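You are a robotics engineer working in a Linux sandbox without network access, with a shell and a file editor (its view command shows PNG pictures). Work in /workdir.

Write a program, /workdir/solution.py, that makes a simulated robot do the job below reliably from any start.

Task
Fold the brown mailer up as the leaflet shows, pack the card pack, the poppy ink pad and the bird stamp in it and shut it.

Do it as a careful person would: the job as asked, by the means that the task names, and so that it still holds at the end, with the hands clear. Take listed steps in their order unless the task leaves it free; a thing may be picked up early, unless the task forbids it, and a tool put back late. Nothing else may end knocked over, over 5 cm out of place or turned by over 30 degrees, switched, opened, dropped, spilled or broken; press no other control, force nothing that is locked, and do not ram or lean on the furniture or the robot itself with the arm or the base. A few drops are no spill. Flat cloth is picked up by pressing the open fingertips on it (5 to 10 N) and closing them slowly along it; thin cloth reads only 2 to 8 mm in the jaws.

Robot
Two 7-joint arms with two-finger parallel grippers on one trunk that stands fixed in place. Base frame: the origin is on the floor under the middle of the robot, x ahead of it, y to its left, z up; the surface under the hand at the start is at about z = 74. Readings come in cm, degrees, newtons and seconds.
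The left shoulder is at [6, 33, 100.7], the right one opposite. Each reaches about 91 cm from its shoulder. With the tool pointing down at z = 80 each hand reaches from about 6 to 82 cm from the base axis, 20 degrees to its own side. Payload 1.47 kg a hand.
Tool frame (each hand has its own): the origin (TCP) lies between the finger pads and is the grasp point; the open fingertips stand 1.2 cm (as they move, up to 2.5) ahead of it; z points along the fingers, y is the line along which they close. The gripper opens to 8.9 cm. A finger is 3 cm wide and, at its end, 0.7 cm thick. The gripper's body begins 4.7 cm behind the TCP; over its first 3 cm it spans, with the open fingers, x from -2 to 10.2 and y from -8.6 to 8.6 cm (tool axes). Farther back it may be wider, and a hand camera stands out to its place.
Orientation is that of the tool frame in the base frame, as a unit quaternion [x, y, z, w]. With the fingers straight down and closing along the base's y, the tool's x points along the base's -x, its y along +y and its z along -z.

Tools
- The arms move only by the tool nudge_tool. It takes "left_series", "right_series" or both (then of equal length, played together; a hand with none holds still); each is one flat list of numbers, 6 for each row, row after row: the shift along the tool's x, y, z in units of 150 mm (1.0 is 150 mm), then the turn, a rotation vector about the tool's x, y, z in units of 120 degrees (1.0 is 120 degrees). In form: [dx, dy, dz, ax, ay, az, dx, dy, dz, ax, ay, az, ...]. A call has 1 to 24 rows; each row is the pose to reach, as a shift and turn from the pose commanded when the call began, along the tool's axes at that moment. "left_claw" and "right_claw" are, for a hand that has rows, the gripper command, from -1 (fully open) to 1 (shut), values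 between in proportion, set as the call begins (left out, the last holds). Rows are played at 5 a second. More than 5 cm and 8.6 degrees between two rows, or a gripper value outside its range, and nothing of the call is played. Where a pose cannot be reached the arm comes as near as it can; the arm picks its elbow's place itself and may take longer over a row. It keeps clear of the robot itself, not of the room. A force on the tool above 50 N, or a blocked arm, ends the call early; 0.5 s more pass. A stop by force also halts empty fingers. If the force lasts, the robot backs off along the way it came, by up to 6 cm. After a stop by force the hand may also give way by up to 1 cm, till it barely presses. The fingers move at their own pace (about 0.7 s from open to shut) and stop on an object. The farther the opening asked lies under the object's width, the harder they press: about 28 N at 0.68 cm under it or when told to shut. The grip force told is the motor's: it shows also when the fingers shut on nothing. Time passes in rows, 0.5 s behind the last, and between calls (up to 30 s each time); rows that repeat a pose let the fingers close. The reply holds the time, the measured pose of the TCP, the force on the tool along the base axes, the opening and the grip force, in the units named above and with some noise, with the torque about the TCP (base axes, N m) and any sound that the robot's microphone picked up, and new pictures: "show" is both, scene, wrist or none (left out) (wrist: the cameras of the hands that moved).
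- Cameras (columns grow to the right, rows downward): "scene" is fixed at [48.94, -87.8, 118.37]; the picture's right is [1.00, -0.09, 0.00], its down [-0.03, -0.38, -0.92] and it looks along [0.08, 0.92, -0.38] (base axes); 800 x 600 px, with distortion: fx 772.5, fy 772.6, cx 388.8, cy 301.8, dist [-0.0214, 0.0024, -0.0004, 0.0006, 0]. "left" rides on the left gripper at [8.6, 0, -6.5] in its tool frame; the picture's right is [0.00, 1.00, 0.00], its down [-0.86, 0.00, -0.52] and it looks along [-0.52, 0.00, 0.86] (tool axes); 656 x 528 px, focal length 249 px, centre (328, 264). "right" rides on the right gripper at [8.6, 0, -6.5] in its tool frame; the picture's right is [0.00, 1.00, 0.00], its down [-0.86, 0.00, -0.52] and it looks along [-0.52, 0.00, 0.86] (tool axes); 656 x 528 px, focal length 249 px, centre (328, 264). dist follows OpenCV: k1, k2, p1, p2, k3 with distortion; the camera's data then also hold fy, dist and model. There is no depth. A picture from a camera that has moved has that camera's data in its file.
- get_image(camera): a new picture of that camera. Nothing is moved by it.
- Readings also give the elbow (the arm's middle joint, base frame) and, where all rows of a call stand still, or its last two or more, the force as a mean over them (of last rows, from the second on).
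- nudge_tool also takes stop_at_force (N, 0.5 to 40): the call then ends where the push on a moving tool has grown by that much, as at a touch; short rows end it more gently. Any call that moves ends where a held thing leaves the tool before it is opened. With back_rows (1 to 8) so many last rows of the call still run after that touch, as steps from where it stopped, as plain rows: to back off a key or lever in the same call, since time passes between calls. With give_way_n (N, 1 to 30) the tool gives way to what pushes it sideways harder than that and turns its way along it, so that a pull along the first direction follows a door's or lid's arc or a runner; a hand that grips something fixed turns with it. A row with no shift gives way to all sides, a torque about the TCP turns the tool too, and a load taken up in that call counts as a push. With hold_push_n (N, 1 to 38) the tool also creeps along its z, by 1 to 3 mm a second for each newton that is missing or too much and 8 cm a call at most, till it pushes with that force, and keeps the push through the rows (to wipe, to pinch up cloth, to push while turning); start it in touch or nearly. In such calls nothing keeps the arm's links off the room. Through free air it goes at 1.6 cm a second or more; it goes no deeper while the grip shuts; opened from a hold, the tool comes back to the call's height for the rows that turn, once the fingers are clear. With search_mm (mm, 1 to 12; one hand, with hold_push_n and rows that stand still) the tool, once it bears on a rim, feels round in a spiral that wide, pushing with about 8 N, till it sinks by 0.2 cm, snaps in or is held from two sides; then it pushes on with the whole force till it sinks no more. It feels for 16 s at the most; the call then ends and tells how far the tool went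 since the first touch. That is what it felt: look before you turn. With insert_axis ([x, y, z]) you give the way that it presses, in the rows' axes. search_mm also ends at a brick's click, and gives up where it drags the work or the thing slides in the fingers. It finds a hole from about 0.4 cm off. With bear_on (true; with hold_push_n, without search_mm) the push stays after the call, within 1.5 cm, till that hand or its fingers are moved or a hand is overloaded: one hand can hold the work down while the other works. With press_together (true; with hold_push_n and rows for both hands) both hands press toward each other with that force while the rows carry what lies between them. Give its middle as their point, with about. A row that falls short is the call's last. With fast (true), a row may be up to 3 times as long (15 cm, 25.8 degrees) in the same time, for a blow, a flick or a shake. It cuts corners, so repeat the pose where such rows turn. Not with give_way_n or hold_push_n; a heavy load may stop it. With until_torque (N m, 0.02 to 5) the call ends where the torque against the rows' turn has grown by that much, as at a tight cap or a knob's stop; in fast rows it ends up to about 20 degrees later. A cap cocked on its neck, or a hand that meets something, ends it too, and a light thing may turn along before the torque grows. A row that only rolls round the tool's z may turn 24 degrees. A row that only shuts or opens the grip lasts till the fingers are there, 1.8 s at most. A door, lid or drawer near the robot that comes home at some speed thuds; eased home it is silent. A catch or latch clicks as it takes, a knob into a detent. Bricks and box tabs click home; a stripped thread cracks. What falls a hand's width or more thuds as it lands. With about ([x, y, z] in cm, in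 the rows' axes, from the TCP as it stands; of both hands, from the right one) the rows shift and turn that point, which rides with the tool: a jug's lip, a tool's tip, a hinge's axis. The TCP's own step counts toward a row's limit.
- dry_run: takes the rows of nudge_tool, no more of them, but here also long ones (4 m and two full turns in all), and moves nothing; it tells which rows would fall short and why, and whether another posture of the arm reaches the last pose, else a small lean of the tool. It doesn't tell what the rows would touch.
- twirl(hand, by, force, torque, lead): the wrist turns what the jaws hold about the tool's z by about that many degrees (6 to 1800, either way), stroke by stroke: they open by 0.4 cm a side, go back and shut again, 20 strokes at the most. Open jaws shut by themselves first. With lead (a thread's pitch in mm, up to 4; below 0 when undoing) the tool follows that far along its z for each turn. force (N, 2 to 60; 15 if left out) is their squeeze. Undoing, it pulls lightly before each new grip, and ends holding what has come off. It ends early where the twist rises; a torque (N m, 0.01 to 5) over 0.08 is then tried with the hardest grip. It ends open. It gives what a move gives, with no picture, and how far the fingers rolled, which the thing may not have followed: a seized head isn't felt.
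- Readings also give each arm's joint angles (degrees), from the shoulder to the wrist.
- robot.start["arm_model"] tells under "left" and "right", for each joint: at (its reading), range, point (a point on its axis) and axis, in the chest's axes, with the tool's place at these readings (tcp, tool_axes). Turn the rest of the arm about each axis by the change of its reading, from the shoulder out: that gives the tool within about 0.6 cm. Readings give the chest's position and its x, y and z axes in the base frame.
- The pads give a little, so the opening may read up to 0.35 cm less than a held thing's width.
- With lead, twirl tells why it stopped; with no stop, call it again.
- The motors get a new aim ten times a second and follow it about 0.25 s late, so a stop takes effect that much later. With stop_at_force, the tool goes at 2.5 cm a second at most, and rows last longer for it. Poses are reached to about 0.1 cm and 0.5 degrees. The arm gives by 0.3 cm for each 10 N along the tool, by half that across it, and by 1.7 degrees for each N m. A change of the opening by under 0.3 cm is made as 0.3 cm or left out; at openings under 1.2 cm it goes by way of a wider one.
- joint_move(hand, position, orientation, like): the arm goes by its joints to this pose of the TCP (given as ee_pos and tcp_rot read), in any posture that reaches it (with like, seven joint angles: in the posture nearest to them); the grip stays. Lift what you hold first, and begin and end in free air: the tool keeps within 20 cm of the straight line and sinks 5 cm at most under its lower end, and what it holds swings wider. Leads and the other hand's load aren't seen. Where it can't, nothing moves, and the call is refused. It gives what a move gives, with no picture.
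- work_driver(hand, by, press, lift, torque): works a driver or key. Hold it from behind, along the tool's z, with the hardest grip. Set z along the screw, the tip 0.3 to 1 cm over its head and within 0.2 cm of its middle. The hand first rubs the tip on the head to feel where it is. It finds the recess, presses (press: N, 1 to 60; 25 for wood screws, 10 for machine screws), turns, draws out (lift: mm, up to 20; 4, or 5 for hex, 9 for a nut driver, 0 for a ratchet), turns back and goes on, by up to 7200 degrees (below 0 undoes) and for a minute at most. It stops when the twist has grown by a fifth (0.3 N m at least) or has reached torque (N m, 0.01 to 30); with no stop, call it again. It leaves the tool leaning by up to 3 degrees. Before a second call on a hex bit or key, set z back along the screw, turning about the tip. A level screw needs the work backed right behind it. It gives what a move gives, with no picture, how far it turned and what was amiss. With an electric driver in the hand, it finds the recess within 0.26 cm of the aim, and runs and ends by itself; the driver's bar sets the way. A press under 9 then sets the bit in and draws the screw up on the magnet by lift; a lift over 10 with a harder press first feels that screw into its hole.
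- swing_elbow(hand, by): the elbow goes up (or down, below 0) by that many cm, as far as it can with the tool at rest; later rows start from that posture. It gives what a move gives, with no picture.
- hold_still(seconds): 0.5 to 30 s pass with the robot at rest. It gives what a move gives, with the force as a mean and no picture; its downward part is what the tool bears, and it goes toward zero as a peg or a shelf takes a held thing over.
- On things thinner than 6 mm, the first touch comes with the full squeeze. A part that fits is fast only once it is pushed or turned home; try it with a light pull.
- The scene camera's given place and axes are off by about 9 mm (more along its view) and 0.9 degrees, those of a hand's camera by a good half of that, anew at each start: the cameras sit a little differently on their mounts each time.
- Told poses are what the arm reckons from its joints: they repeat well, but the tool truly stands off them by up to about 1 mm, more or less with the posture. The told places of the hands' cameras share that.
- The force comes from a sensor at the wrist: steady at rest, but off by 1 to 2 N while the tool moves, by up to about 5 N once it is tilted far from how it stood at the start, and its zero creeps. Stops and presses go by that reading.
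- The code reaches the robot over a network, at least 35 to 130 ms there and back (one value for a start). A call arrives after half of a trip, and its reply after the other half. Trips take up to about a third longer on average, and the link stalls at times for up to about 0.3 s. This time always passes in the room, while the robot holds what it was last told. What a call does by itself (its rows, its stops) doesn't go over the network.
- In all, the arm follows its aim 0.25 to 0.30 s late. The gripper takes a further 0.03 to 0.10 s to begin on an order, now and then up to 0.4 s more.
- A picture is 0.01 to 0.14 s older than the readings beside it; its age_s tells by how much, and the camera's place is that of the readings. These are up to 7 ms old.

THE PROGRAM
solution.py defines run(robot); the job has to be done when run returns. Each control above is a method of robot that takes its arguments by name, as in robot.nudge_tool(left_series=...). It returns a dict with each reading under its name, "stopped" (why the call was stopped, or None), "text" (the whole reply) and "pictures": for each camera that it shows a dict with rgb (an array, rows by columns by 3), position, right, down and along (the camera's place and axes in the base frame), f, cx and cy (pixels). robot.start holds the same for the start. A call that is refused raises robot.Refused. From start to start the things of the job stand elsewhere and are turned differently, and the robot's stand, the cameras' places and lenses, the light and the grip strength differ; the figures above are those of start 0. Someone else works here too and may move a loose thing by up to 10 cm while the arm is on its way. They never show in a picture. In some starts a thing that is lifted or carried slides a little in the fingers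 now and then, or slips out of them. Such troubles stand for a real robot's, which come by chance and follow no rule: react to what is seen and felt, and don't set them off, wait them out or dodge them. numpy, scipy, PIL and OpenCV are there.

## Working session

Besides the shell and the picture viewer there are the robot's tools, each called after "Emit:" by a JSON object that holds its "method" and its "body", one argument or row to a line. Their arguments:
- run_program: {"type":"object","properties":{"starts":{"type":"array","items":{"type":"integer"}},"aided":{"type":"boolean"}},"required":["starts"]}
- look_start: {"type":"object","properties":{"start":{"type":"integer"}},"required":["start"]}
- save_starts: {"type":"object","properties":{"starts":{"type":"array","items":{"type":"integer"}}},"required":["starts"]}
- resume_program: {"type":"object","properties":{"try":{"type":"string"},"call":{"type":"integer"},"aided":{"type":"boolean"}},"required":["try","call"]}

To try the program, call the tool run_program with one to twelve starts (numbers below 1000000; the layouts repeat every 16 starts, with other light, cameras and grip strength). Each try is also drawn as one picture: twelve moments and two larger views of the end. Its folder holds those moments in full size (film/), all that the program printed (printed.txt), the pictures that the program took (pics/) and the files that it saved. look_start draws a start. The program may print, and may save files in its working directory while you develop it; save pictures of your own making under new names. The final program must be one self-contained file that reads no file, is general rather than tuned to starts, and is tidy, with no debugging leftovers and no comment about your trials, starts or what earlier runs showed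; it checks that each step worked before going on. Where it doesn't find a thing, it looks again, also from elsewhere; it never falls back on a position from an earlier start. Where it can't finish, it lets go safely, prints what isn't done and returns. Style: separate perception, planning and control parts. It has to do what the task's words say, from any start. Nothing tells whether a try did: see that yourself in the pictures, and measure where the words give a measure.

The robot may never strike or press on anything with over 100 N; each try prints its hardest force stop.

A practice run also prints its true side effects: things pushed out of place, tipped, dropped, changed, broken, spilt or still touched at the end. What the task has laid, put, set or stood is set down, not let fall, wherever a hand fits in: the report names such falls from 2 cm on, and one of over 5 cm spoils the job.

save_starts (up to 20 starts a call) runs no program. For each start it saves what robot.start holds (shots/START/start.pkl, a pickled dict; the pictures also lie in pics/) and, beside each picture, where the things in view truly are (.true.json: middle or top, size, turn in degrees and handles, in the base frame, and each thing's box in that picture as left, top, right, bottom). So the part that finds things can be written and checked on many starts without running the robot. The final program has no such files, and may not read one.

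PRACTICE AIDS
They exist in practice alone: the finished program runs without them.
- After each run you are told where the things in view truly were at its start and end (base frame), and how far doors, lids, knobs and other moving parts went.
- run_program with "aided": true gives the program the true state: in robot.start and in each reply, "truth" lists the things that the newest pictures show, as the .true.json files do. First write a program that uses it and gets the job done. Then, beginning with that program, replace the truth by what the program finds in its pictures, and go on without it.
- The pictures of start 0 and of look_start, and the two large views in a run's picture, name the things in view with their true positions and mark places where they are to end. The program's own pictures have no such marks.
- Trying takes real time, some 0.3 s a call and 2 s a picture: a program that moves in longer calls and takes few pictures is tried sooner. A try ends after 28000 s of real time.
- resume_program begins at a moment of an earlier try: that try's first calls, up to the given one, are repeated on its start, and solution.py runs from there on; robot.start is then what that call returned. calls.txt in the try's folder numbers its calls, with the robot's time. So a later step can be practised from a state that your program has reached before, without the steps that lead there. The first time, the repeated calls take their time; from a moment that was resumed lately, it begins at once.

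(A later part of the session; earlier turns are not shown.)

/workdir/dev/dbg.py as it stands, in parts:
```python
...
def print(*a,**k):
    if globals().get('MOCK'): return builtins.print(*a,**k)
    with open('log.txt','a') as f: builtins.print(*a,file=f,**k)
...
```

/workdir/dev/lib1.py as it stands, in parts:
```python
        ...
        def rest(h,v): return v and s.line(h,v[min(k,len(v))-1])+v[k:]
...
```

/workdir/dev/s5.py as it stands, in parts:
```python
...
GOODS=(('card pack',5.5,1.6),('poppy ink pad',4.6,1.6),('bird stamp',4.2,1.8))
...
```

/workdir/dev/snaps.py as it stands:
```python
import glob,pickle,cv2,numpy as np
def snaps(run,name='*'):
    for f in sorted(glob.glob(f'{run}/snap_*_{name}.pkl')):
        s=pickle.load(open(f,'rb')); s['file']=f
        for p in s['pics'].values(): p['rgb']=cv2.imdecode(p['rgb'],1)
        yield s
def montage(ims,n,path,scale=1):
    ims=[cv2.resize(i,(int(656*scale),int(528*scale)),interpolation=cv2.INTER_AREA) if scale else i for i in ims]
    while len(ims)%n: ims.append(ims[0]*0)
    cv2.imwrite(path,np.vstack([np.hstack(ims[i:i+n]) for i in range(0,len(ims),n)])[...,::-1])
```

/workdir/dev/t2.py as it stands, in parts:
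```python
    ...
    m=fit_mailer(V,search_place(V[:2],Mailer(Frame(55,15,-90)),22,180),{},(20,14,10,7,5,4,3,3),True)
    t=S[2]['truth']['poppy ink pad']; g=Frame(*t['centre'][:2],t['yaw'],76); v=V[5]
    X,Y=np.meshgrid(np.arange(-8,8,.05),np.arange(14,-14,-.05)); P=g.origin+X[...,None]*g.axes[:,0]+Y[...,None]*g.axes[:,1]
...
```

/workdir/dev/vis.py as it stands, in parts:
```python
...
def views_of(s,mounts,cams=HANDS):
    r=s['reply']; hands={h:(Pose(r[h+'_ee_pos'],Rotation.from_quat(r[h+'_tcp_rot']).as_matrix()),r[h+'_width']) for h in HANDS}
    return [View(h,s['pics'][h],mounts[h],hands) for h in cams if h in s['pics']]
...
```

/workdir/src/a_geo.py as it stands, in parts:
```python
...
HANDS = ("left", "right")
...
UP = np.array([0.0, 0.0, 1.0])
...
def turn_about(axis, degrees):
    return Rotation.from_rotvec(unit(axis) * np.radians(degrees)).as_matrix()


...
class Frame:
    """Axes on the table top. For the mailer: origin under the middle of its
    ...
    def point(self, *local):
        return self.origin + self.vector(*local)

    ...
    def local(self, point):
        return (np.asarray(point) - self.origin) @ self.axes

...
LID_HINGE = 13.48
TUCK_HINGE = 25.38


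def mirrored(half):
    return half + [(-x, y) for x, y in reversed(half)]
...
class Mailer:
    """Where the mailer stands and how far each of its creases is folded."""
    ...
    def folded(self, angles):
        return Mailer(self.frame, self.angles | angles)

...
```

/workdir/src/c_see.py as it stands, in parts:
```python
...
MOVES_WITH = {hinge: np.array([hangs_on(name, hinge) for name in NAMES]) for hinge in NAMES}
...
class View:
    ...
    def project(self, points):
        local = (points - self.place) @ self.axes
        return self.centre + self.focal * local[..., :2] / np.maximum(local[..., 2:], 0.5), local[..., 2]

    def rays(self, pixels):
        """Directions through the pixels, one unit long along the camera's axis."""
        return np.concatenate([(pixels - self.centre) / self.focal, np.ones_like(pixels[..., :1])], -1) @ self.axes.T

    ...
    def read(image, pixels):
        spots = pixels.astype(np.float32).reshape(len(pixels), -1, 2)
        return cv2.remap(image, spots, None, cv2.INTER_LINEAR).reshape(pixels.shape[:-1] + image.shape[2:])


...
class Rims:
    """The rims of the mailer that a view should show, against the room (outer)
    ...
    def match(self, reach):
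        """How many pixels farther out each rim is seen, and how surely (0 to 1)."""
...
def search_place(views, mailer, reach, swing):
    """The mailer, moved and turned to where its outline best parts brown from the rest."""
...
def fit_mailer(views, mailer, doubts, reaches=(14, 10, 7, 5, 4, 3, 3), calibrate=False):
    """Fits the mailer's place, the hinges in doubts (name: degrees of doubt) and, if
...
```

View /workdir/v/a.png

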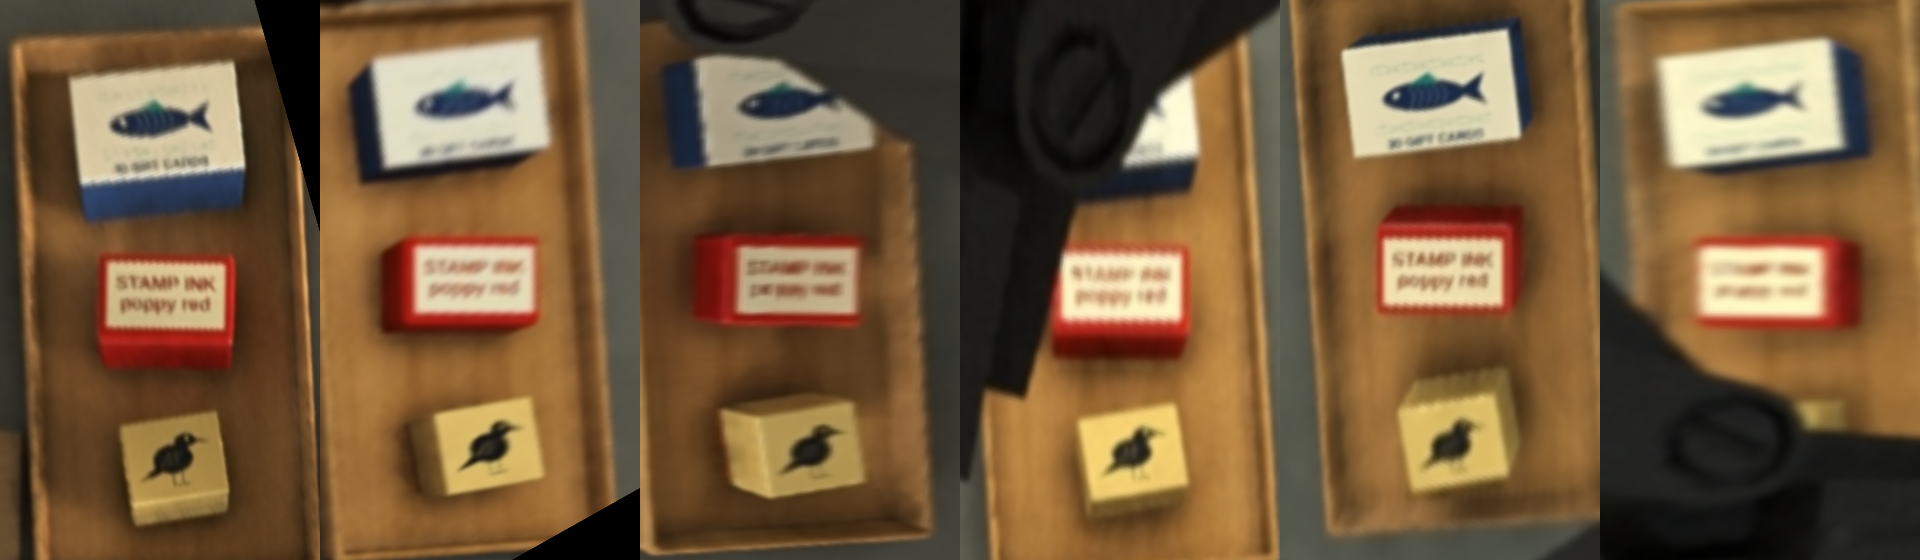

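```bash
cd /workdir && ls runs | tr '\n' ' '; echo; grep -l "a143" runs/*/log.txt; grep -l "ear-1" runs/*/log.txt; grep -l "^locked" runs/*/log.txt; for r in $(grep -l "a143" runs/*/log.txt | tail -1) $(grep -l "ear-1" runs/*/log.txt | tail -1) $(grep -l "^locked" runs/*/log.txt | tail -1); do echo "## $r"; cut -c1-190 $r | sed 's/<.*//' ; done
```

```text
002_start15 003_start15 004_start15 005_start15 006_start15 007_start15 008_start15 009_start15 010_start15 011_start15 012_start15 013_start15 014_start15 015_start15 016_start15 017_start15 018_start15 019_start15 020_start15 021_start15 022_start15 023_start15 024_start15 025_start15 026_start15 027_start15 028_start15 029_start15 030_start15 031_start15 032_start15 033_start15 034_start15 035_start15 036_start15 037_start15 038_start15 039_start15 040_start15 041_start0 041_start1 041_start12 041_start13 041_start14 041_start2 041_start20 041_start26 041_start5 041_start6 041_start8 041_start9 
runs/024_start15/log.txt
runs/025_start15/log.txt
runs/028_start15/log.txt
runs/030_start15/log.txt
runs/028_start15/log.txt
runs/030_start15/log.txt
## runs/024_start15/log.txt
posture #1 t2 |l[-2.5 -9.4 23.6] F[0.1 -0.1 0.5] w8.89 |r[37.5 -10.3 25.7] F[0.3 -0.4 0.1] w8.89 | c=(53.7,23.5,74.1,-89.0,0)
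drag #5 t9 |l[-0.2 3.2 3.9] F[0.1 -0.1 -0.1] w8.89 | c=(48.4,23.3,74.1,-89.0,0)
seesaw #7 t14 |l[0.0 -11.3 -0.6] F[0.3 -1.7 6.1] w8.93 |r[19.0 20.9 4.0] F[-0.1 0.2 -0.9] | F=-5 c=(47.3,23.3,78.5,-89.0,26)
under #10 t15 |l[0.1 -11.4 -0.5] F[0.9 -1.5 6.0] w8.93 |r[10.5 20.8 2.8] F[-0.3 0.2 -0.5] | B=-2 c=(47.4,23.3,78.3,-89.0,25)
hold #13 t20 |l[-1.0 -1.2 0.3] F[-1.7 -6.6 23.8] w8.93 |r[10.6 19.7 2.7] F[0.2 -0.3 -2.7] | F=1 B=13 lid=5 rw=17 c=(48.4,23.4,74.1,-89.0,0)
a55 #14 t22 |l[-1.0 -1.2 0.3] F[-1.8 -5.2 22.7] w8.93 |r[9.9 15.5 11.2] F[2.3 1.2 -1.9] | B=50 lid=7 c=(48.5,23.5,74.1,-88.0,0)
a96 #15 t25 |l[-1.0 -1.2 0.3] F[-1.6 -5.2 23.2] w8.93 |r[9.7 5.4 14.6] F[0.6 1.3 -0.1] | B=93 rw=9
a52 #16 t28 |l[-0.9 -1.2 0.3] F[-1.8 -5.1 23.0] w8.93 |r[9.9 16.1 10.6] F[1.0 0.6 -0.9] | B=55 lid=2
hold2 #19 t35 |l[-14.4 -1.1 1.4] F[6.2 -6.9 37.0] w6.28 |r[10.2 17.6 10.6] F[0.3 0.5 -0.9] | B=49 rw=7 c=(47.3,24.4,74.2,-90.0,0)
a110 #20 t38 |l[-14.4 -1.1 1.4] F[5.9 -7.0 37.0] w6.28 |r[9.5 2.4 14.2] F[0.6 1.1 -0.6] | lid=4 c=(47.3,24.4,74.3,-90.0,1)
a143 #21 t40 |l[-14.4 -1.1 1.4] F[6.0 -6.9 37.1] w6.28 |r[9.5 -4.3 10.3] F[-0.1 2.1 0.3] | lbe=-3 lid=9 c=(47.3,24.4,74.2,-90.0,0)
held #23 t50 |l[-14.4 -1.1 1.4] F[6.0 -6.7 37.0] w6.28 |r[9.5 -4.3 10.3] F[0.0 1.3 0.4] | rbe=-2
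free #25 t54 |l[-14.5 -1.1 1.4] F[5.8 -7.1 37.1] w6.28 |r[20.9 16.2 15.4] F[0.4 0.1 -0.9] | B=77 lbe=-1 lid=1
pre #28 t63 |l[-15.2 2.2 1.4] F[6.0 -8.4 37.3] w6.28 |r[-4.4 -16.1 -2.0] F[0.4 -0.4 -0.5] | c=(47.2,24.5,74.2,-90.0,0)
a56 #29 t66 |l[-15.3 2.1 1.4] F[5.9 -7.8 37.5] w6.32 |r[-4.6 -10.7 3.9] F[0.7 -3.8 -1.4] | F=56 c=(47.4,24.5,74.2,-90.0,0)
a142 #30 t69 |l[-15.3 2.1 1.4] F[6.1 -7.4 37.3] w6.32 |r[-4.6 -3.3 3.2] F[0.5 -4.9 5.9] | F=138 lfe=-3 rfe=-2 c=(47.4,24.5,74.1,-90.0,0)
held #31 t80 |l[-15.3 2.1 1.4] F[5.9 -7.0 37.1] w6.32 |r[-4.6 -3.2 3.1] F[-0.7 -3.4 4.7] | lfe=-6 rfe=-6
back #32 t82 |l[-15.3 2.1 1.4] F[5.9 -7.1 37.3] w6.32 |r[-4.5 -10.1 4.1] F[-0.0 -0.2 -0.4] | F=82 lfe=-1 rfe=-1 c=(47.4,24.5,74.2,-90.0,0)
free #34 t87 |l[-22.0 -4.1 16.3] F[-0.2 0.2 0.1] w5.93 |r[28.2 -2.1 20.0] F[0.2 0.4 0.0] | 
## runs/030_start15/log.txt
seat #8 t135 |r[4.4 -6.1 3.5] F[-0.9 -0.3 0.9] w0.27 | F=90 rfe=84 rbe=78 B=71 rw=6 c=(47.4,24.4,74.2,-90.0,0)
ear1 #11 t140 |l[-6.1 2.7 2.8] F[-0.4 0.0 0.5] |r[4.4 -6.2 3.5] F[-0.6 0.2 2.5] w0.31 | B=77 lbe=137 c=(47.5,24.3,74.2,-90.0,0)
out #13 t145 |l[-18.1 2.2 2.8] F[0.4 0.3 -0.2] |r[4.3 -6.2 3.5] F[-0.1 0.5 3.1] w0.27 | B=72 lbe=76
ear-1 #15 t149 |l[-6.1 -2.9 2.8] F[-0.2 1.2 -0.1] |r[4.3 -6.2 3.5] F[1.6 -0.2 3.6] w0.27 | lfe=150 c=(47.5,24.2,74.2,-90.0,0)
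out #17 t154 |l[-18.0 -2.3 2.9] F[0.2 0.1 -0.1] |r[4.4 -6.1 3.5] F[-0.1 0.0 3.0] w0.27 | lfe=84 c=(47.4,24.3,74.2,-90.0,0)
press #22 t163 |l[-9.6 -0.1 0.4] F[-1.1 -2.8 7.9] w1.95 |r[4.3 -6.1 3.5] F[-0.7 0.1 2.7] w0.27 | lbe=80 c=(47.4,24.3,74.1,-90.0,0)
lid #27 t170 |l[-9.5 -0.1 0.4] F[-0.7 -2.1 6.9] w1.95 |r[9.5 8.2 14.5] F[-0.4 0.1 -0.3] | F=83 B=86
pinch #30 t173 |l[-9.5 -0.2 1.6] F[0.4 -0.1 -0.2] w0.31 |r[9.4 8.5 14.5] F[-0.2 0.1 -0.4] | lfe=89 lbe=89 c=(47.3,24.3,74.2,-91.0,0)
locked #34 t176 |l[-9.4 -0.3 1.6] F[0.3 0.0 0.0] w0.31 |r[26.0 6.4 14.0] F[-0.0 0.1 -0.8] | c=(47.4,24.4,74.2,-91.0,0)
z1.1 #35 t178 |l[-9.4 -0.3 1.5] F[-0.3 -3.1 8.9] w0.31 | c=(47.4,24.4,74.1,-91.0,0)
z0.6 #36 t179 |l[-9.4 -0.3 1.0] F[0.1 -1.9 7.6] w0.31 | F=88 B=90
z0.1 #37 t180 |l[-9.4 -0.3 0.8] F[-1.3 -4.1 15.2] w0.31 | F=90 B=92
z-0.4 #38 t180 |l[-9.4 -0.2 0.6] F[-2.0 -6.4 22.4] w0.31 | F=92
z-0.8 #39 t182 |l[-9.4 -0.2 0.6] F[-2.7 -8.8 29.2] w0.31 | 
eased #40 t182 |l[-9.4 -0.2 0.6] F[0.9 0.7 3.4] w0.31 | 
tilt #41 t184 |l[-9.4 -0.1 2.5] F[0.0 0.0 -0.9] w0.31 |r[28.3 -0.3 2.9] F[0.0 0.3 -0.6] | c=(47.3,24.7,77.3,-90.0,8)
up #44 t191 |l[-9.3 -0.1 0.5] F[-0.8 -0.6 4.4] w0.31 |r[9.7 -0.2 11.0] F[1.4 0.4 -0.6] | ri=6 rt=8 ro=90 rfe=90 rbe=90 B=80 lbe=91 rw=4 c=(47.4,24.5,74.2,-90.0,0)
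r85 #47 t194 |r[7.6 -0.2 7.1] F[1.1 -0.1 2.2] w5.97 | ri=23 rt=63 rbe=94 c=(47.4,24.5,74.1,-90.0,0)
r120 #48 t195 |r[7.4 -0.2 4.1] F[-0.5 0.4 1.9] w6.01 | ri=55 rt=65
w4 #49 t196 |r[8.2 -0.3 3.2] F[-1.4 -0.5 1.6] w4.06 | ri=84 rt=61 c=(47.4,24.4,74.1,-90.0,0)
w2 #50 t198 |r[8.7 -0.3 2.9] F[-1.1 -1.7 6.4] w2.54 | ri=104 rt=57 rbe=91
shut #51 t200 |l[-9.4 -0.1 0.5] F[-0.1 0.2 3.7] w0.27 |r[9.5 -0.3 2.6] F[1.9 -3.3 9.0] w0.94 | ri=120 rt=59
open #54 t204 |l[-9.5 -0.1 0.5] F[0.6 -0.1 4.1] w0.31 |r[9.4 -0.3 2.7] F[-1.2 -0.4 -0.1] w3.04 | ri=115 rt=50 lbe=89 c=(47.4,24.3,74.1,-90.0,0)
## runs/030_start15/log.txt
seat #8 t135 |r[4.4 -6.1 3.5] F[-0.9 -0.3 0.9] w0.27 | F=90 rfe=84 rbe=78 B=71 rw=6 c=(47.4,24.4,74.2,-90.0,0)
ear1 #11 t140 |l[-6.1 2.7 2.8] F[-0.4 0.0 0.5] |r[4.4 -6.2 3.5] F[-0.6 0.2 2.5] w0.31 | B=77 lbe=137 c=(47.5,24.3,74.2,-90.0,0)
out #13 t145 |l[-18.1 2.2 2.8] F[0.4 0.3 -0.2] |r[4.3 -6.2 3.5] F[-0.1 0.5 3.1] w0.27 | B=72 lbe=76
ear-1 #15 t149 |l[-6.1 -2.9 2.8] F[-0.2 1.2 -0.1] |r[4.3 -6.2 3.5] F[1.6 -0.2 3.6] w0.27 | lfe=150 c=(47.5,24.2,74.2,-90.0,0)
out #17 t154 |l[-18.0 -2.3 2.9] F[0.2 0.1 -0.1] |r[4.4 -6.1 3.5] F[-0.1 0.0 3.0] w0.27 | lfe=84 c=(47.4,24.3,74.2,-90.0,0)
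press #22 t163 |l[-9.6 -0.1 0.4] F[-1.1 -2.8 7.9] w1.95 |r[4.3 -6.1 3.5] F[-0.7 0.1 2.7] w0.27 | lbe=80 c=(47.4,24.3,74.1,-90.0,0)
lid #27 t170 |l[-9.5 -0.1 0.4] F[-0.7 -2.1 6.9] w1.95 |r[9.5 8.2 14.5] F[-0.4 0.1 -0.3] | F=83 B=86
pinch #30 t173 |l[-9.5 -0.2 1.6] F[0.4 -0.1 -0.2] w0.31 |r[9.4 8.5 14.5] F[-0.2 0.1 -0.4] | lfe=89 lbe=89 c=(47.3,24.3,74.2,-91.0,0)
locked #34 t176 |l[-9.4 -0.3 1.6] F[0.3 0.0 0.0] w0.31 |r[26.0 6.4 14.0] F[-0.0 0.1 -0.8] | c=(47.4,24.4,74.2,-91.0,0)
z1.1 #35 t178 |l[-9.4 -0.3 1.5] F[-0.3 -3.1 8.9] w0.31 | c=(47.4,24.4,74.1,-91.0,0)
z0.6 #36 t179 |l[-9.4 -0.3 1.0] F[0.1 -1.9 7.6] w0.31 | F=88 B=90
z0.1 #37 t180 |l[-9.4 -0.3 0.8] F[-1.3 -4.1 15.2] w0.31 | F=90 B=92
z-0.4 #38 t180 |l[-9.4 -0.2 0.6] F[-2.0 -6.4 22.4] w0.31 | F=92
z-0.8 #39 t182 |l[-9.4 -0.2 0.6] F[-2.7 -8.8 29.2] w0.31 | 
eased #40 t182 |l[-9.4 -0.2 0.6] F[0.9 0.7 3.4] w0.31 | 
tilt #41 t184 |l[-9.4 -0.1 2.5] F[0.0 0.0 -0.9] w0.31 |r[28.3 -0.3 2.9] F[0.0 0.3 -0.6] | c=(47.3,24.7,77.3,-90.0,8)
up #44 t191 |l[-9.3 -0.1 0.5] F[-0.8 -0.6 4.4] w0.31 |r[9.7 -0.2 11.0] F[1.4 0.4 -0.6] | ri=6 rt=8 ro=90 rfe=90 rbe=90 B=80 lbe=91 rw=4 c=(47.4,24.5,74.2,-90.0,0)
r85 #47 t194 |r[7.6 -0.2 7.1] F[1.1 -0.1 2.2] w5.97 | ri=23 rt=63 rbe=94 c=(47.4,24.5,74.1,-90.0,0)
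r120 #48 t195 |r[7.4 -0.2 4.1] F[-0.5 0.4 1.9] w6.01 | ri=55 rt=65
w4 #49 t196 |r[8.2 -0.3 3.2] F[-1.4 -0.5 1.6] w4.06 | ri=84 rt=61 c=(47.4,24.4,74.1,-90.0,0)
w2 #50 t198 |r[8.7 -0.3 2.9] F[-1.1 -1.7 6.4] w2.54 | ri=104 rt=57 rbe=91
shut #51 t200 |l[-9.4 -0.1 0.5] F[-0.1 0.2 3.7] w0.27 |r[9.5 -0.3 2.6] F[1.9 -3.3 9.0] w0.94 | ri=120 rt=59
open #54 t204 |l[-9.5 -0.1 0.5] F[0.6 -0.1 4.1] w0.31 |r[9.4 -0.3 2.7] F[-1.2 -0.4 -0.1] w3.04 | ri=115 rt=50 lbe=89 c=(47.4,24.3,74.1,-90.0,0)
```

```bash
cd /workdir && for r in 037 039 040; do echo "## $r"; cut -c1-170 runs/${r}_start15/log.txt | sed 's/<stopped.*//; s/,74\.[0-9],/,/' ; sed -n '/^def run/,$p' runs/${r}_start15/solution.py; done; sed -n '/^def run/,$p' runs/038_start15/solution.py;  sed -n '/^def run/,$p' runs/030_start15/solution.py; sed -n '/^def run/,$p' runs/028_start15/solution.py; grep -h seesaw runs/04[01]*/log.txt; grep -h "^on\|^dragged\|^off" runs/041_start{0,6}/log.txt | cut -c1-200
```

```text
## 037
w4 #3 t199 |r[7.9 -0.6 2.4] F[-1.6 0.1 1.1] w4.41 | ri=46 rt=99 ro=90 lfe=90 lbe=90 rfe=90 rbe=90 F=87 rw=5 B=89 c=(47.6,24.5,-91.0,0)
w3 #4 t200 |r[8.7 -0.5 1.8] F[-0.9 -0.3 3.0] w3.43 | ri=61 c=(47.7,24.5,-91.0,0)
w2 #5 t201 |r[9.7 -0.7 1.8] F[3.3 -1.5 6.4] w1.4 | ri=106 rt=74 c=(47.7,24.6,-90.0,0)
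shut #6 t202 |l[-9.4 -0.2 1.1] F[-1.1 0.3 4.3] w0.31 |r[9.5 -0.7 1.7] F[0.6 0.7 5.5] w0.97 | ri=104 rt=76
open #9 t206 |r[9.5 -0.7 1.7] F[0.0 0.1 0.1] w2.46 | ri=100 rt=79
released #15 t210 |l[-9.4 -0.3 1.1] F[0.2 0.1 -0.1] w3.0 |r[9.5 -0.5 1.7] F[1.8 -0.4 6.2] w0.97 | lfe=84 lbe=77 c=(47.7,24.6,-91.0,0) <heard: click, click>
tilt #17 t216 |l[-28.0 -0.5 2.8] F[-0.0 0.1 0.1] |r[9.6 -0.5 1.7] F[1.6 -2.6 7.1] w0.94 | c=(47.8,24.6,75.9,-91.0,10)
up #22 t221 |l[-10.6 -0.6 9.3] F[-0.5 0.5 -0.3] |r[9.5 -0.6 1.7] F[1.6 -2.4 6.3] w0.94 | lfe=90 lbe=90 lo=90 lt=4 li=3 c=(47.8,24.6,-91.0,0)
r45 #24 t223 |l[-8.7 -0.5 8.9] F[-4.5 -0.6 1.8] | lt=41 B=86 li=10 c=(47.8,24.5,-91.0,0)
r108 #25 t225 |l[-7.2 -0.5 6.9] F[-0.0 0.8 5.9] | lt=100 li=13 c=(47.8,24.5,-91.0,0)
off #26 t227 |l[-16.9 -0.5 11.7] F[0.2 0.0 -0.3] | lfe=84 lo=47 lt=50 li=2 c=(47.8,24.6,-91.0,0)
again #27 t230 |l[-9.8 -0.6 8.4] F[-0.0 0.1 0.9] w6.01 | lfe=88 lbe=88 lo=75 lt=77 li=5
r95 #29 t231 |l[-7.4 -0.6 6.1] F[-0.2 -0.1 0.9] w6.01 | rt=81 lfe=90 lbe=90 lo=90 lt=93 li=7
r120 #30 t232 |l[-7.2 -0.6 3.6] F[0.6 0.4 2.1] w6.04 | lt=100 li=24
w4 #31 t234 |l[-8.0 -0.6 2.4] F[1.0 -0.8 1.2] w4.29 | li=48
w3 #32 t234 |l[-8.6 -0.6 1.6] F[1.9 -1.9 4.8] w3.51 | li=62 c=(47.8,24.7,-91.0,0)
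w2 #33 t236 |l[-9.6 -0.6 1.6] F[0.0 -0.6 6.7] w1.44 | lt=74 li=106 c=(47.9,24.7,-91.0,0)
shut #34 t237 |l[-9.4 -0.5 1.6] F[0.7 -2.0 7.3] w0.97 |r[9.5 -0.6 1.6] F[-0.1 0.1 4.5] w0.97 | c=(47.8,24.7,-91.0,0)
open #37 t240 |l[-9.4 -0.4 1.6] F[0.3 -0.4 -0.2] w2.54 | lt=79 li=100 c=(47.7,24.7,-91.0,0)
free #41 t242 |l[-15.9 -2.0 17.7] F[0.2 0.0 -0.3] w2.54 |r[9.5 -0.5 1.6] F[0.3 0.4 4.6] w0.94 | 
def run(a):
    look(a,'scene','right')
    side_close(a,'right'); swap_to_left(a); side_up(a,'left',10,9.98); side_roll(a,'left',False); side_close(a,'left')
    m=true_frame(); a.go('left',m.hand('left',(-9.5,0,10)),m.hand('left',(-16,-2,18),(-15,0),30)); keep(a,'e','scene','left'); log(a,'free')
## 039
seat #6 t314 |l[-4.5 -6.1 3.7] F[1.1 -1.8 4.9] w0.27 | rw=5 rt=86 ro=90 rfe=90 ri=94 rbe=90 lt=87 F=90 lfe=90 lo=90 li=92 lbe=90 B=86 c=(49.9,15.1,-90.0,0)
tpinch #13 t328 |l[-4.5 -6.0 3.7] F[0.8 -1.7 4.9] w0.27 |r[6.0 7.8 23.4] F[-0.4 0.2 -0.5] w0.27 | 
t45 #15 t330 |l[-4.5 -6.0 3.7] F[1.9 0.3 4.2] w0.27 |r[6.0 4.7 22.4] F[-0.8 -1.5 1.1] w0.31 | tk=44 c=(50.0,15.1,-90.0,0)
t90 #17 t332 |l[-4.5 -6.1 3.7] F[1.9 0.7 3.8] w0.31 |r[6.0 3.4 19.7] F[-0.6 -1.3 1.9] w0.31 | tk=89 c=(50.1,15.1,-90.0,0)
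t130 #19 t334 |l[-4.5 -6.1 3.7] F[1.5 0.7 4.1] w0.27 |r[6.0 4.1 17.0] F[-0.4 -0.8 3.1] w0.27 | lid=2 tk=129
t75 #22 t345 |l[-4.5 -6.1 3.7] F[1.5 0.7 3.9] w0.27 |r[6.0 3.5 20.6] F[-1.7 -0.2 0.5] w0.31 | tk=74
free #25 t351 |l[-4.6 -6.1 3.7] F[0.5 -0.6 4.6] w0.31 |r[24.0 1.9 21.9] F[-0.5 0.2 -0.8] w3.0 | c=(50.0,15.1,-90.0,0)
behind #27 t354 |l[-4.6 -6.1 3.7] F[0.2 -0.6 4.5] w0.27 |r[13.4 9.6 12.8] F[-0.1 0.1 -0.6] | 
f45 #30 t356 |l[-4.6 -6.1 3.7] F[-0.7 -1.6 5.2] w0.31 |r[12.8 4.2 12.9] F[1.9 2.2 -1.2] | rw=30 c=(50.0,15.1,-90.0,0)
f90 #33 t357 |l[-4.5 -6.1 3.7] F[-0.5 -0.8 5.5] w0.27 |r[9.4 2.1 13.0] F[1.8 0.5 0.3] | rw=91 c=(50.0,15.2,-90.0,0)
f135 #36 t358 |l[-4.5 -6.1 3.7] F[0.1 0.4 5.1] w0.31 |r[5.9 2.9 13.0] F[1.1 -0.5 -0.4] | rw=137 lid=-1 c=(50.1,15.2,-90.0,0)
f165 #39 t360 |l[-4.5 -6.1 3.7] F[0.3 0.2 4.7] w0.31 |r[4.3 4.8 12.9] F[0.8 -0.9 -0.6] | rw=163 lid=-4
held #43 t369 |l[-4.5 -6.1 3.7] F[0.2 0.2 4.9] w0.31 |r[4.3 4.8 12.9] F[0.5 -0.8 -0.2] | 
free #47 t373 |l[-4.5 -6.1 3.7] F[-0.3 -0.3 5.2] w0.31 |r[22.0 -0.1 16.1] F[-0.0 -0.3 -0.5] | rw=97 lid=-1 B=89
unpinch #49 t376 |l[-19.7 -5.9 16.0] F[0.1 -0.3 0.0] w4.02 | c=(50.0,15.4,-90.0,0)
seat #52 t381 |r[4.5 -6.1 3.8] F[0.4 -0.9 3.2] w0.27 | c=(49.8,15.5,-90.0,0)
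behind #53 t383 |l[-13.5 9.6 12.8] F[-0.0 -0.1 -0.3] |r[4.4 -6.1 3.8] F[-0.7 -0.5 4.7] w0.27 | c=(49.9,15.4,-90.0,0)
f45 #56 t385 |l[-12.7 4.4 12.9] F[-1.4 1.6 -1.3] |r[4.3 -6.1 3.8] F[1.3 -1.5 4.5] w0.31 | lw=31 lid=6 c=(49.8,15.4,-89.0,0)
f90 #59 t386 |l[-9.4 2.1 13.0] F[-1.5 0.4 -0.2] |r[4.5 -6.1 3.8] F[-0.3 -0.1 4.4] w0.27 | lw=91 lid=4 c=(49.9,15.4,-90.0,0)
f135 #62 t388 |l[-6.1 2.6 12.9] F[-1.3 -0.6 0.1] |r[4.5 -6.1 3.8] F[0.3 0.0 5.0] w0.31 | lw=136 lid=-1 c=(50.1,15.3,-91.0,0)
f165 #65 t390 |l[-4.5 4.6 12.9] F[-0.7 -1.2 -0.3] |r[4.5 -6.1 3.8] F[0.6 0.2 4.1] w0.31 | lw=162 lid=-4
held #69 t398 |l[-4.4 4.7 12.9] F[0.1 -1.2 0.4] |r[4.4 -6.2 3.8] F[0.1 0.3 3.8] w0.31 | c=(50.1,15.3,-90.0,0)
free #73 t402 |l[-22.1 -0.1 16.0] F[0.2 0.2 0.1] |r[4.4 -6.1 3.8] F[-0.9 0.4 2.0] w0.31 | lw=97 lid=-1 c=(49.9,15.4,-90.0,0)
def run(a):
    MOCKED(a); look(a,"scene","right"); m=true_frame()
    a.go('left',m.hand('left',(-20,-6,18),(-30,0),90)); pinch_front(a,'left')
    tuck(a); a.take_posture('right',[0,30,10,110,20,50,-90]); wing(a,'right')
    unpinch(a,'left'); pinch_front(a,'right'); wing(a,'left'); keep(a,'e','scene','left')
## 040
unpinch #4 t407 |r[19.8 -6.3 15.8] F[-0.3 -0.2 -0.4] w4.02 | rfe=90 F=90 ri=94 rt=86 ro=90 rw=96 B=89 li=92 lw=97 lt=87 lfe=90 lo=90 tk=75 c=(49.8,15.2,-89.0,0)
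hold #6 t412 |l[-22.3 0.4 16.0] F[-0.1 0.0 0.1] |r[10.0 -2.1 7.3] F[0.9 -3.5 13.1] | 
astride #10 t418 |l[-0.1 2.9 18.0] F[0.1 -0.2 0.3] w8.85 |r[10.0 -2.1 7.3] F[1.1 -3.4 12.9] | 
th35 #12 t421 |l[-0.2 -3.2 16.4] F[0.4 1.9 1.4] w8.89 |r[10.0 -2.1 7.3] F[0.9 -3.3 12.9] | B=91 lid=32
w7 #14 t422 |l[-0.2 -2.5 15.9] F[0.5 0.7 1.6] w7.06 |r[10.0 -2.1 7.3] F[1.1 -3.3 12.7] | lid=34
th40 #17 t423 |l[-0.2 -2.0 14.4] F[0.2 0.8 2.6] w7.06 |r[10.0 -2.1 7.3] F[0.8 -3.4 12.7] | lid=36 tk=77
th45 #20 t425 |l[-0.3 -2.1 12.5] F[-0.5 -0.4 2.8] w7.06 |r[10.0 -2.1 7.3] F[0.8 -3.0 12.4] | lid=42 tk=95
th50 #23 t426 |l[-0.2 -2.0 11.0] F[-0.1 0.4 2.0] w7.1 |r[10.0 -2.1 7.3] F[1.3 -3.5 13.1] | lid=46 tk=108
th53 #26 t427 |l[-0.2 -1.9 10.2] F[0.3 -0.1 2.0] w7.06 |r[10.0 -2.1 7.3] F[1.2 -3.5 12.9] | lid=49 tk=113
th59 #30 t429 |l[-0.2 -1.7 9.7] F[0.5 -0.2 3.5] w7.18 |r[10.0 -2.1 7.3] F[2.0 -4.0 13.8] | lid=53
th66 #33 t430 |l[-0.2 -2.0 9.4] F[-0.3 0.8 3.5] w7.14 |r[10.0 -2.1 7.3] F[1.8 -3.9 13.7] | lid=58 tk=108
th76 #38 t432 |l[-0.3 -2.5 8.8] F[-1.6 0.9 3.3] w7.06 |r[10.0 -2.1 7.4] F[0.9 0.3 0.7] | lid=72 tk=103 
th86 #41 t433 |l[-0.1 -2.8 8.5] F[0.4 0.6 4.1] w7.06 |r[10.1 -2.1 7.4] F[0.2 -0.4 1.4] | lid=82 tk=96 c=(49.8,15.3,-89.0,0)
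press #44 t434 |l[-0.1 -2.6 7.8] F[-0.1 2.3 6.6] w7.14 |r[10.1 -2.1 7.4] F[-0.2 -0.5 1.5] | lid=91 tk=88
free #49 t441 |l[-0.1 -2.9 18.1] F[0.1 -0.0 -0.2] w6.98 |r[10.1 -2.1 7.4] F[0.6 -0.4 1.2] | lid=89 tk=90
def run(a):
    MOCKED(a); look(a,'scene','right'); shut(a)
def run(a):
    look(a,'scene','right')
    press_top(a,'left'); m=true_frame()
    a.go('left',m.hand('left',(-16,-2,18),(-15,0),30))
    slide(a,50,15); m=true_frame()
    a.grip('right',2.5); a.go('right',m.hand('right',(9.5,-.5,10.5),(0,-3),0)); press_top(a,'right')
    a.go('right',m.hand('right',(18,-2,14)))
    pack(a); keep(a,'e','scene','right','left'); log(a,'end')
def run(a):
    a.picture('scene'); m=true_frame()
    a.grip('left',4); a.move({'left':[a.aim['left'].backed(7),m.hand('left',(-18,-7,18),(-28,0),270),m.hand('left',(-22,-4,18),(-28,0),90)],'right':[m.hand('right',(20,-4,12),(45,0),90)]}); a.take_posture('left',HOME_Q['left'])
    pinch_front(a,'right')
    ears(a,'left')
    lock_walls(a)
    side(a,'right')
def run(a):
    a.picture('scene'); 
    pinch_front(a,'right')
    ears(a,'left')
    lock_walls(a)
    ears(a,'right')
    side(a,'right')
on #15 t24 |l[-12.5 -0.6 0.9] F[-2.8 -1.4 10.5] |r[12.4 0.6 0.9] F[-0.5 -2.6 6.9] | 
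dragged #16 t29 |l[-15.2 0.8 0.9] F[-0.5 -4.8 11.2] |r[9.1 -2.7 0.9] F[1.1 2.8 5.7] | c=(49.6,22.2,74.1,-81.0,0)
off #19 t31 | c=(49.6,22.2,74.2,-81.0,0)
on #21 t34 |l[-12.4 -0.2 0.9] F[-0.8 -2.9 10.5] |r[12.1 0.2 0.9] F[1.8 -2.2 6.6] | c=(49.6,22.2,74.1,-81.0,0)
dragged #22 t36 |l[-12.8 0.0 0.9] F[1.8 -4.7 11.1] |r[11.7 -0.9 0.9] F[0.2 2.1 4.3] | c=(48.7,24.5,74.1,-87.0,0)
off #25 t38 | c=(48.7,24.5,74.2,-87.0,0)
on #15 t22 |l[-12.2 -0.7 0.9] F[-0.4 -2.4 8.4] |r[12.3 0.7 0.9] F[-0.2 -2.7 6.3] | 
dragged #16 t25 |l[-13.6 0.8 0.9] F[-0.6 -4.1 10.1] |r[10.3 -3.8 0.9] F[0.4 2.9 4.9] | c=(53.3,23.7,74.1,-79.0,0)
off #19 t27 | c=(53.3,23.7,74.2,-80.0,0)
on #21 t30 |l[-12.3 -0.2 0.9] F[-0.7 -4.1 10.6] |r[12.1 0.2 0.9] F[1.8 -1.4 6.2] | c=(53.3,23.7,74.1,-80.0,0)
dragged #22 t31 |l[-12.5 0.2 0.9] F[1.6 -4.5 10.5] |r[11.7 -2.1 0.9] F[0.3 2.5 4.8] | c=(52.5,24.6,74.1,-84.0,0)
off #25 t33 | c=(52.5,24.7,74.2,-84.0,0)
```

```bash
cd /workdir && cat >> src/c_see.py <<'P'


def search_angle(views, mailer, hinge, doubt):
    """The mailer with this hinge at the angle whose rims the views show best."""
    def score(angle):
        total = -0.5 * ((angle - mailer.angles[hinge]) / doubt) ** 2
        for view in views:
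            rims = Rims(view, mailer.folded({hinge: angle}))
            if len(rims.points):
                total += (np.clip(rims.steps(3).max(axis=1), 0, 0.5) - 0.25)[MOVES_WITH[hinge][rims.panels]].sum()
        return total

    angles = mailer.angles[hinge] + np.arange(-2.5, 2.51, 0.2) * doubt
    return mailer.folded({hinge: max(angles, key=score)})


def find_table_edge(views, mailer):
    """Axes on the table's front edge: the straight step in colour nearest to the mailer's middle."""
    middle = mailer.frame.origin
    ahead, aside = np.arange(-32, 4, 0.1), np.arange(-36, 36.1, 1.5)
    found = []
    for yaw in np.arange(-100, -79.9, 0.5):
        frame = Frame(middle[0], middle[1], yaw)
        points = middle + aside[:, None, None] * frame.axes[:, 0] + ahead[:, None] * frame.axes[:, 1]
        steps, counts = 0, 0
        for view in views:
            pixels, _ = view.project(points)
            colour = view.read(view.colour, pixels)
            bare = (view.read(view.clear, pixels) > 0.99) & (view.read(view.brown, pixels) < 0.4)
            valid = bare[:, :-12] & bare[:, 12:]
            steps += (np.minimum(np.abs(colour[:, 4:-8] - colour[:, 8:-4]).max(axis=2), 0.5) * valid).sum(axis=0)
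            counts += valid.sum(axis=0)
        found.append(steps / (counts + 20))
    found = np.array(found)
    best = found.max(axis=0)
    if best.max() < 0.15:
        return None
    last = np.flatnonzero(best > 0.7 * best.max())[-1]
    place = last - best[last::-1][:10].argmax()
    yaw = -100 + 0.5 * found[:, place].argmax()
    return Frame(*Frame(middle[0], middle[1], yaw).point(0, ahead[place + 6], 0)[:2], yaw)


def ramp(values, low, high):
    return np.clip((values - low) / (high - low), 0, 1)


def colour_maps(view, name):
    """Where the picture has the colour that gives this thing away, and where any of its colours."""
    red, green, blue = np.moveaxis(view.colour, -1, 0)
    lit = ramp(view.colour.max(axis=2), 3.0, 3.4)
    if name == "card pack":
        telling = ramp(blue - red, 0.2, 0.5) * lit
        plain = ramp(view.warmth, 0.55, 0.4)
        usual = np.median(view.light[view.clear > 0])
        return telling, np.maximum(telling, plain * ramp(view.light - usual, 0.15, 0.4))
    if name == "poppy ink pad":
        telling = ramp(red - green, 0.6, 0.9) * lit
    else:
        telling = ramp(2 * green - red - blue, 0.33, 0.5) * ramp(red - green, 0.4, 0.3) * ramp(view.warmth, 0.4, 0.6) * lit
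    return telling, telling


def block_scores(view, colours, size, places, yaws, margin):
    """How well blocks with their feet at these places part the colours from the rest."""
    length, width, height = size
    shares = np.linspace(-0.85, 0.85, 7)
    rim = np.array([(s * length / 2, k * width / 2, 0) for s in (-1, 1) for k in shares]
                   + [(k * length / 2, s * width / 2, 0) for s in (-1, 1) for k in shares])
    outward = np.repeat([(-1, 0, 0), (1, 0, 0), (0, -1, 0), (0, 1, 0)], len(shares), axis=0)
    scores = []
    for yaw in yaws:
        turn = turn_about(UP, yaw).T
        points, ways = places[:, None] + rim @ turn, outward @ turn
        points[..., 2] += height * (((view.place - points) * ways).sum(axis=2) < 0)
        pixels, _ = view.project(points[:, None] + np.array([-margin, margin])[:, None, None] * ways)
        inner, outer = np.moveaxis(view.read(colours, pixels), 1, 0)
        clear = view.read(view.clear, pixels).prod(axis=1)
        scores.append(((inner - outer) * clear + 0.3 * (1 - clear)).mean(axis=1))
    return np.array(scores)


def find_thing(view, name, level):
    """The axes of one of the goods that lies with its foot at this level, or None."""
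    size = GOODS[name]
    telling, colours = colour_maps(view, name)
    blobs = cv2.morphologyEx((telling * view.clear > 0.5).astype(np.uint8), cv2.MORPH_CLOSE, np.ones((7, 7), np.uint8))
    _, _, stats, middles = cv2.connectedComponentsWithStats(blobs)
    best_score, best = 0.6, None
    for area, ray in zip(stats[1:, cv2.CC_STAT_AREA], view.rays(middles[1:])):
        depth = (level + size[2] - view.place[2]) / min(ray[2], -1e-6)
        if depth > 70 or not 2 < area * (depth / view.focal) ** 2 < 150:
            continue
        place, yaw = np.append((view.place + depth * ray)[:2], level), 90.0
        for reach, step, swing, turn_step, margin in ((5, 0.5, 90, 10, 0.45), (0.6, 0.15, 10, 2.5, 0.25)):
            places = place + np.mgrid[-reach:reach + 0.01:step, -reach:reach + 0.01:step, 0:1].reshape(3, -1).T
            yaws = yaw + np.arange(-swing, swing + 0.1, turn_step)
            scores = block_scores(view, colours, size, places, yaws, margin)
            weights = np.maximum(scores - scores.max() + 0.03, 0) if step < 0.5 else 1.0 * (scores == scores.max())
            if step < 0.5:
                place, yaw = np.average(places, 0, weights.sum(axis=0)), np.average(yaws, 0, weights.sum(axis=1))
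            else:
                row, column = np.unravel_index(scores.argmax(), scores.shape)
                place, yaw = places[column], yaws[row]
        if scores.max() > best_score:
            best_score, best = scores.max(), Frame(place[0], place[1], yaw, level)
    find_thing.score = best_score
    return best
P
python3 - <<'P'
s=open('/workdir/src/a_geo.py').read()
s=s.replace('TUCK_HINGE = 25.38\n','TUCK_HINGE = 25.38\nTRAY_FLOOR = 0.4\nGOODS = {"card pack": (8.5, 5.5, 1.6), "poppy ink pad": (7.0, 4.6, 1.6), "bird stamp": (5.0, 4.2, 1.8)}\n')
open('/workdir/src/a_geo.py','w').write(s)
P
cat > dev/t3.py <<'P'
exec(open('/workdir/dev/vis.py').read())
for run in sorted(glob.glob('runs/041_*')):
    S=list(snaps(run,'survey*'))
    if not S: continue
    mounts={h:np.zeros(6) for h in HANDS}
    V=[v for s in S for v in views_of(s,mounts)]
    m=fit_mailer(V,search_place(V[:2],Mailer(Frame(55,15,-90)),22,180),{},(20,14,10,7,5,4,3,3),True)
    t0=time.time(); e=find_table_edge(V,m); t1=time.time()
    o=f"{run[9:]:8s} c{m.frame.origin[0]:.1f} edge {e.origin[0]:.2f} {e.yaw} {t1-t0:.1f}s"
    for n in GOODS:
      o+=' |'
      for v in (V[3],V[5]):
        t=S[2]['truth'][n]; g=find_thing(v,n,74.4)
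        o+=' -' if g is None else f" ({g.origin[0]-t['centre'][0]:.1f} {g.origin[1]-t['centre'][1]:.1f} {(g.yaw-t['yaw']+90)%180-90:.0f} s{find_thing.score:.2f})"
    print(o,f'{time.time()-t1:.1f}')
P
python3 dev/t3.py
```

```text
start0   c54.3 edge 39.12 -90.5 0.4s | - (-1.0 0.7 -1 s0.75) | - (-0.7 0.5 -0 s0.84) | - - 0.2
start1   c57.9 edge 44.25 -90.0 0.4s | - - | - (0.1 0.1 0 s0.61) | - - 0.2
start12  c57.8 edge 39.27 -90.0 0.4s | - - | - (0.0 0.0 1 s0.70) | - - 0.2
start13  c56.4 edge 39.38 -90.5 0.4s | - - | (-0.3 0.1 -0 s0.82) - | - - 0.2
start14  c53.9 edge 39.15 -90.5 0.4s | (-0.4 0.1 1 s0.65) (-0.3 0.1 -0 s0.89) | - (-0.4 0.2 0 s0.69) | - - 0.3
start2   c53.1 edge 39.29 -90.0 0.4s | - (0.3 -0.1 1 s0.74) | - (0.3 -0.1 1 s0.63) | - - 0.2
start20  c55.2 edge 39.20 -90.0 0.4s | (-0.1 -0.2 0 s0.72) (0.2 -0.1 0 s0.92) | - (0.0 -0.0 -0 s0.80) | - - 0.3
start26  c52.4 edge 39.36 -90.0 0.4s | - - | - (0.2 0.4 1 s0.80) | - - 0.2
start5   c53.1 edge 39.18 -90.0 0.4s | (0.0 0.0 1 s1.00) (0.2 0.2 0 s0.87) | (0.1 -0.1 1 s0.78) (0.2 -0.1 0 s0.80) | - - 0.2
start6   c57.8 edge 44.16 -90.0 0.4s | - (-0.1 -0.1 -1 s0.80) | - (-0.0 0.0 1 s0.67) | - - 0.2
start8   c52.6 edge 39.15 -90.5 0.4s | - (-0.4 -0.3 -1 s0.72) | - (-0.5 -0.0 -1 s0.78) | - - 0.3
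```

```bash
cd /workdir && cat > dev/t4.py <<'P'
exec(open('/workdir/dev/vis.py').read())
from scipy.optimize import least_squares
for run in sorted(glob.glob('runs/041_*')):
    S=list(snaps(run,'survey*'))
    if not S: continue
    mounts={h:np.zeros(6) for h in HANDS}
    V=[v for s in S for v in views_of(s,mounts)]
    m=fit_mailer(V,search_place(V[:2],Mailer(Frame(55,15,-90)),22,180),{},(20,14,10,7,5,4,3,3),True)
    D=[]
    for v in V:
        r=Rims(v,m); off,su=r.match(4); k=su>.7; D.append((v,m.frame.local(r.points[k]),r.pixels[k]+r.normals[k]*off[k,None],r.normals[k]))
    def res(p,mode):
        f=Frame(*p[:3]); out=[]
        for v,P,q,n in D:
            mt=p[3+8*HANDS.index(v.hand):][:8]; pl=v.told.place+v.told.axes@mt[:3]; ax=v.told.axes@Rotation.from_rotvec(np.radians(mt[3:6])).as_matrix()
            L=(P@f.axes.T+f.origin-pl)@ax; x=L[:,:2]/L[:,2:]; x=x*(1+(mt[7] if mode>1 else 0)*(x**2).sum(1,keepdims=True))
            out+=list(((v.centre+v.focal*(1+(mt[6] if mode else 0))*x-q)*n).sum(1))
        return np.array(out+list(p[3:]*.01))
    o=run[9:].ljust(8)
    for mode in (0,1,2):
        r=least_squares(res,np.r_[m.frame.origin[:2],m.frame.yaw,mounts['left'],0,0,mounts['right'],0,0],args=(mode,),loss='soft_l1',f_scale=.5)
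        o+=f" |{np.median(abs(r.fun)):.2f} z{r.x[5]:.1f},{r.x[13]:.1f}"+(f" f{r.x[9]:.3f},{r.x[17]:.3f}" if mode else '')+(f" k{r.x[10]:.3f},{r.x[18]:.3f}" if mode>1 else '')
    v=V[5]; t=S[2]['truth']['bird stamp']; g=Frame(*t['centre'][:2],t['yaw'],76.2)
    for pts in ([g.point(x,y,0) for x in(-1.8,1.8) for y in (-1.4,1.4)],[g.point(x,y,-1.8) for x in(-5,5) for y in (-2,2)]):
        c=np.median(v.read(v.colour,v.project(np.array(pts))[0]),0); o+=f" rg{c[0]-c[1]:.2f} gb{c[1]-c[2]:.2f}"
    print(o)
P
python3 dev/t4.py
```

```text
start0   |0.55 z0.8,2.0 |0.54 z0.5,2.3 f0.010,-0.011 |0.45 z0.5,2.6 f0.007,-0.014 k0.003,-0.012 rg0.23 gb0.63 rg0.38 gb0.58
start1   |0.40 z0.8,0.8 |0.35 z1.4,1.0 f-0.019,-0.007 |0.32 z1.4,1.0 f-0.016,-0.003 k-0.009,-0.009 rg0.17 gb0.54 rg0.33 gb0.63
start12  |0.41 z-1.2,0.1 |0.36 z-1.4,0.7 f0.007,-0.017 |0.30 z-1.1,0.6 f0.001,-0.010 k-0.008,-0.010 rg0.17 gb0.57 rg0.39 gb0.66
start13  |0.42 z0.4,0.0 |0.40 z0.7,0.1 f-0.011,-0.001 |0.37 z0.8,0.1 f-0.011,0.001 k-0.004,-0.003 rg0.15 gb0.59 rg0.33 gb0.68
start14  |0.44 z-1.5,0.0 |0.45 z-1.9,0.4 f0.013,-0.009 |0.34 z-1.6,0.4 f0.010,-0.006 k-0.016,-0.008 rg0.17 gb0.57 rg0.33 gb0.63
start2   |0.46 z1.8,-0.4 |0.43 z2.1,-0.4 f-0.012,0.002 |0.38 z2.3,-0.4 f-0.011,0.000 k-0.011,0.001 rg-0.04 gb0.07 rg-0.02 gb0.06
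start20  |0.45 z0.4,0.1 |0.38 z0.4,0.7 f-0.001,-0.018 |0.29 z0.6,0.7 f-0.001,-0.013 k-0.017,-0.009 rg0.16 gb0.55 rg0.35 gb0.62
start26  |0.56 z-0.3,0.8 |0.50 z0.2,0.4 f-0.013,0.010 |0.40 z0.1,0.5 f-0.004,0.012 k-0.014,-0.007 rg0.16 gb0.58 rg0.36 gb0.69
start5   |0.41 z0.1,-0.1 |0.38 z0.4,-0.0 f-0.011,-0.001 |0.33 z0.6,-0.0 f-0.012,-0.002 k-0.010,0.000 rg0.12 gb0.55 rg0.32 gb0.60
start6   |0.49 z0.0,1.0 |0.46 z0.1,1.3 f-0.003,-0.009 |0.35 z0.3,1.4 f-0.001,-0.006 k-0.013,-0.011 rg0.20 gb0.58 rg0.36 gb0.63
start8   |0.54 z0.9,-0.2 |0.52 z1.1,-0.4 f-0.007,0.004 |0.35 z1.1,0.6 f0.002,-0.013 k-0.010,-0.024 rg0.15 gb0.55 rg0.34 gb0.68
```

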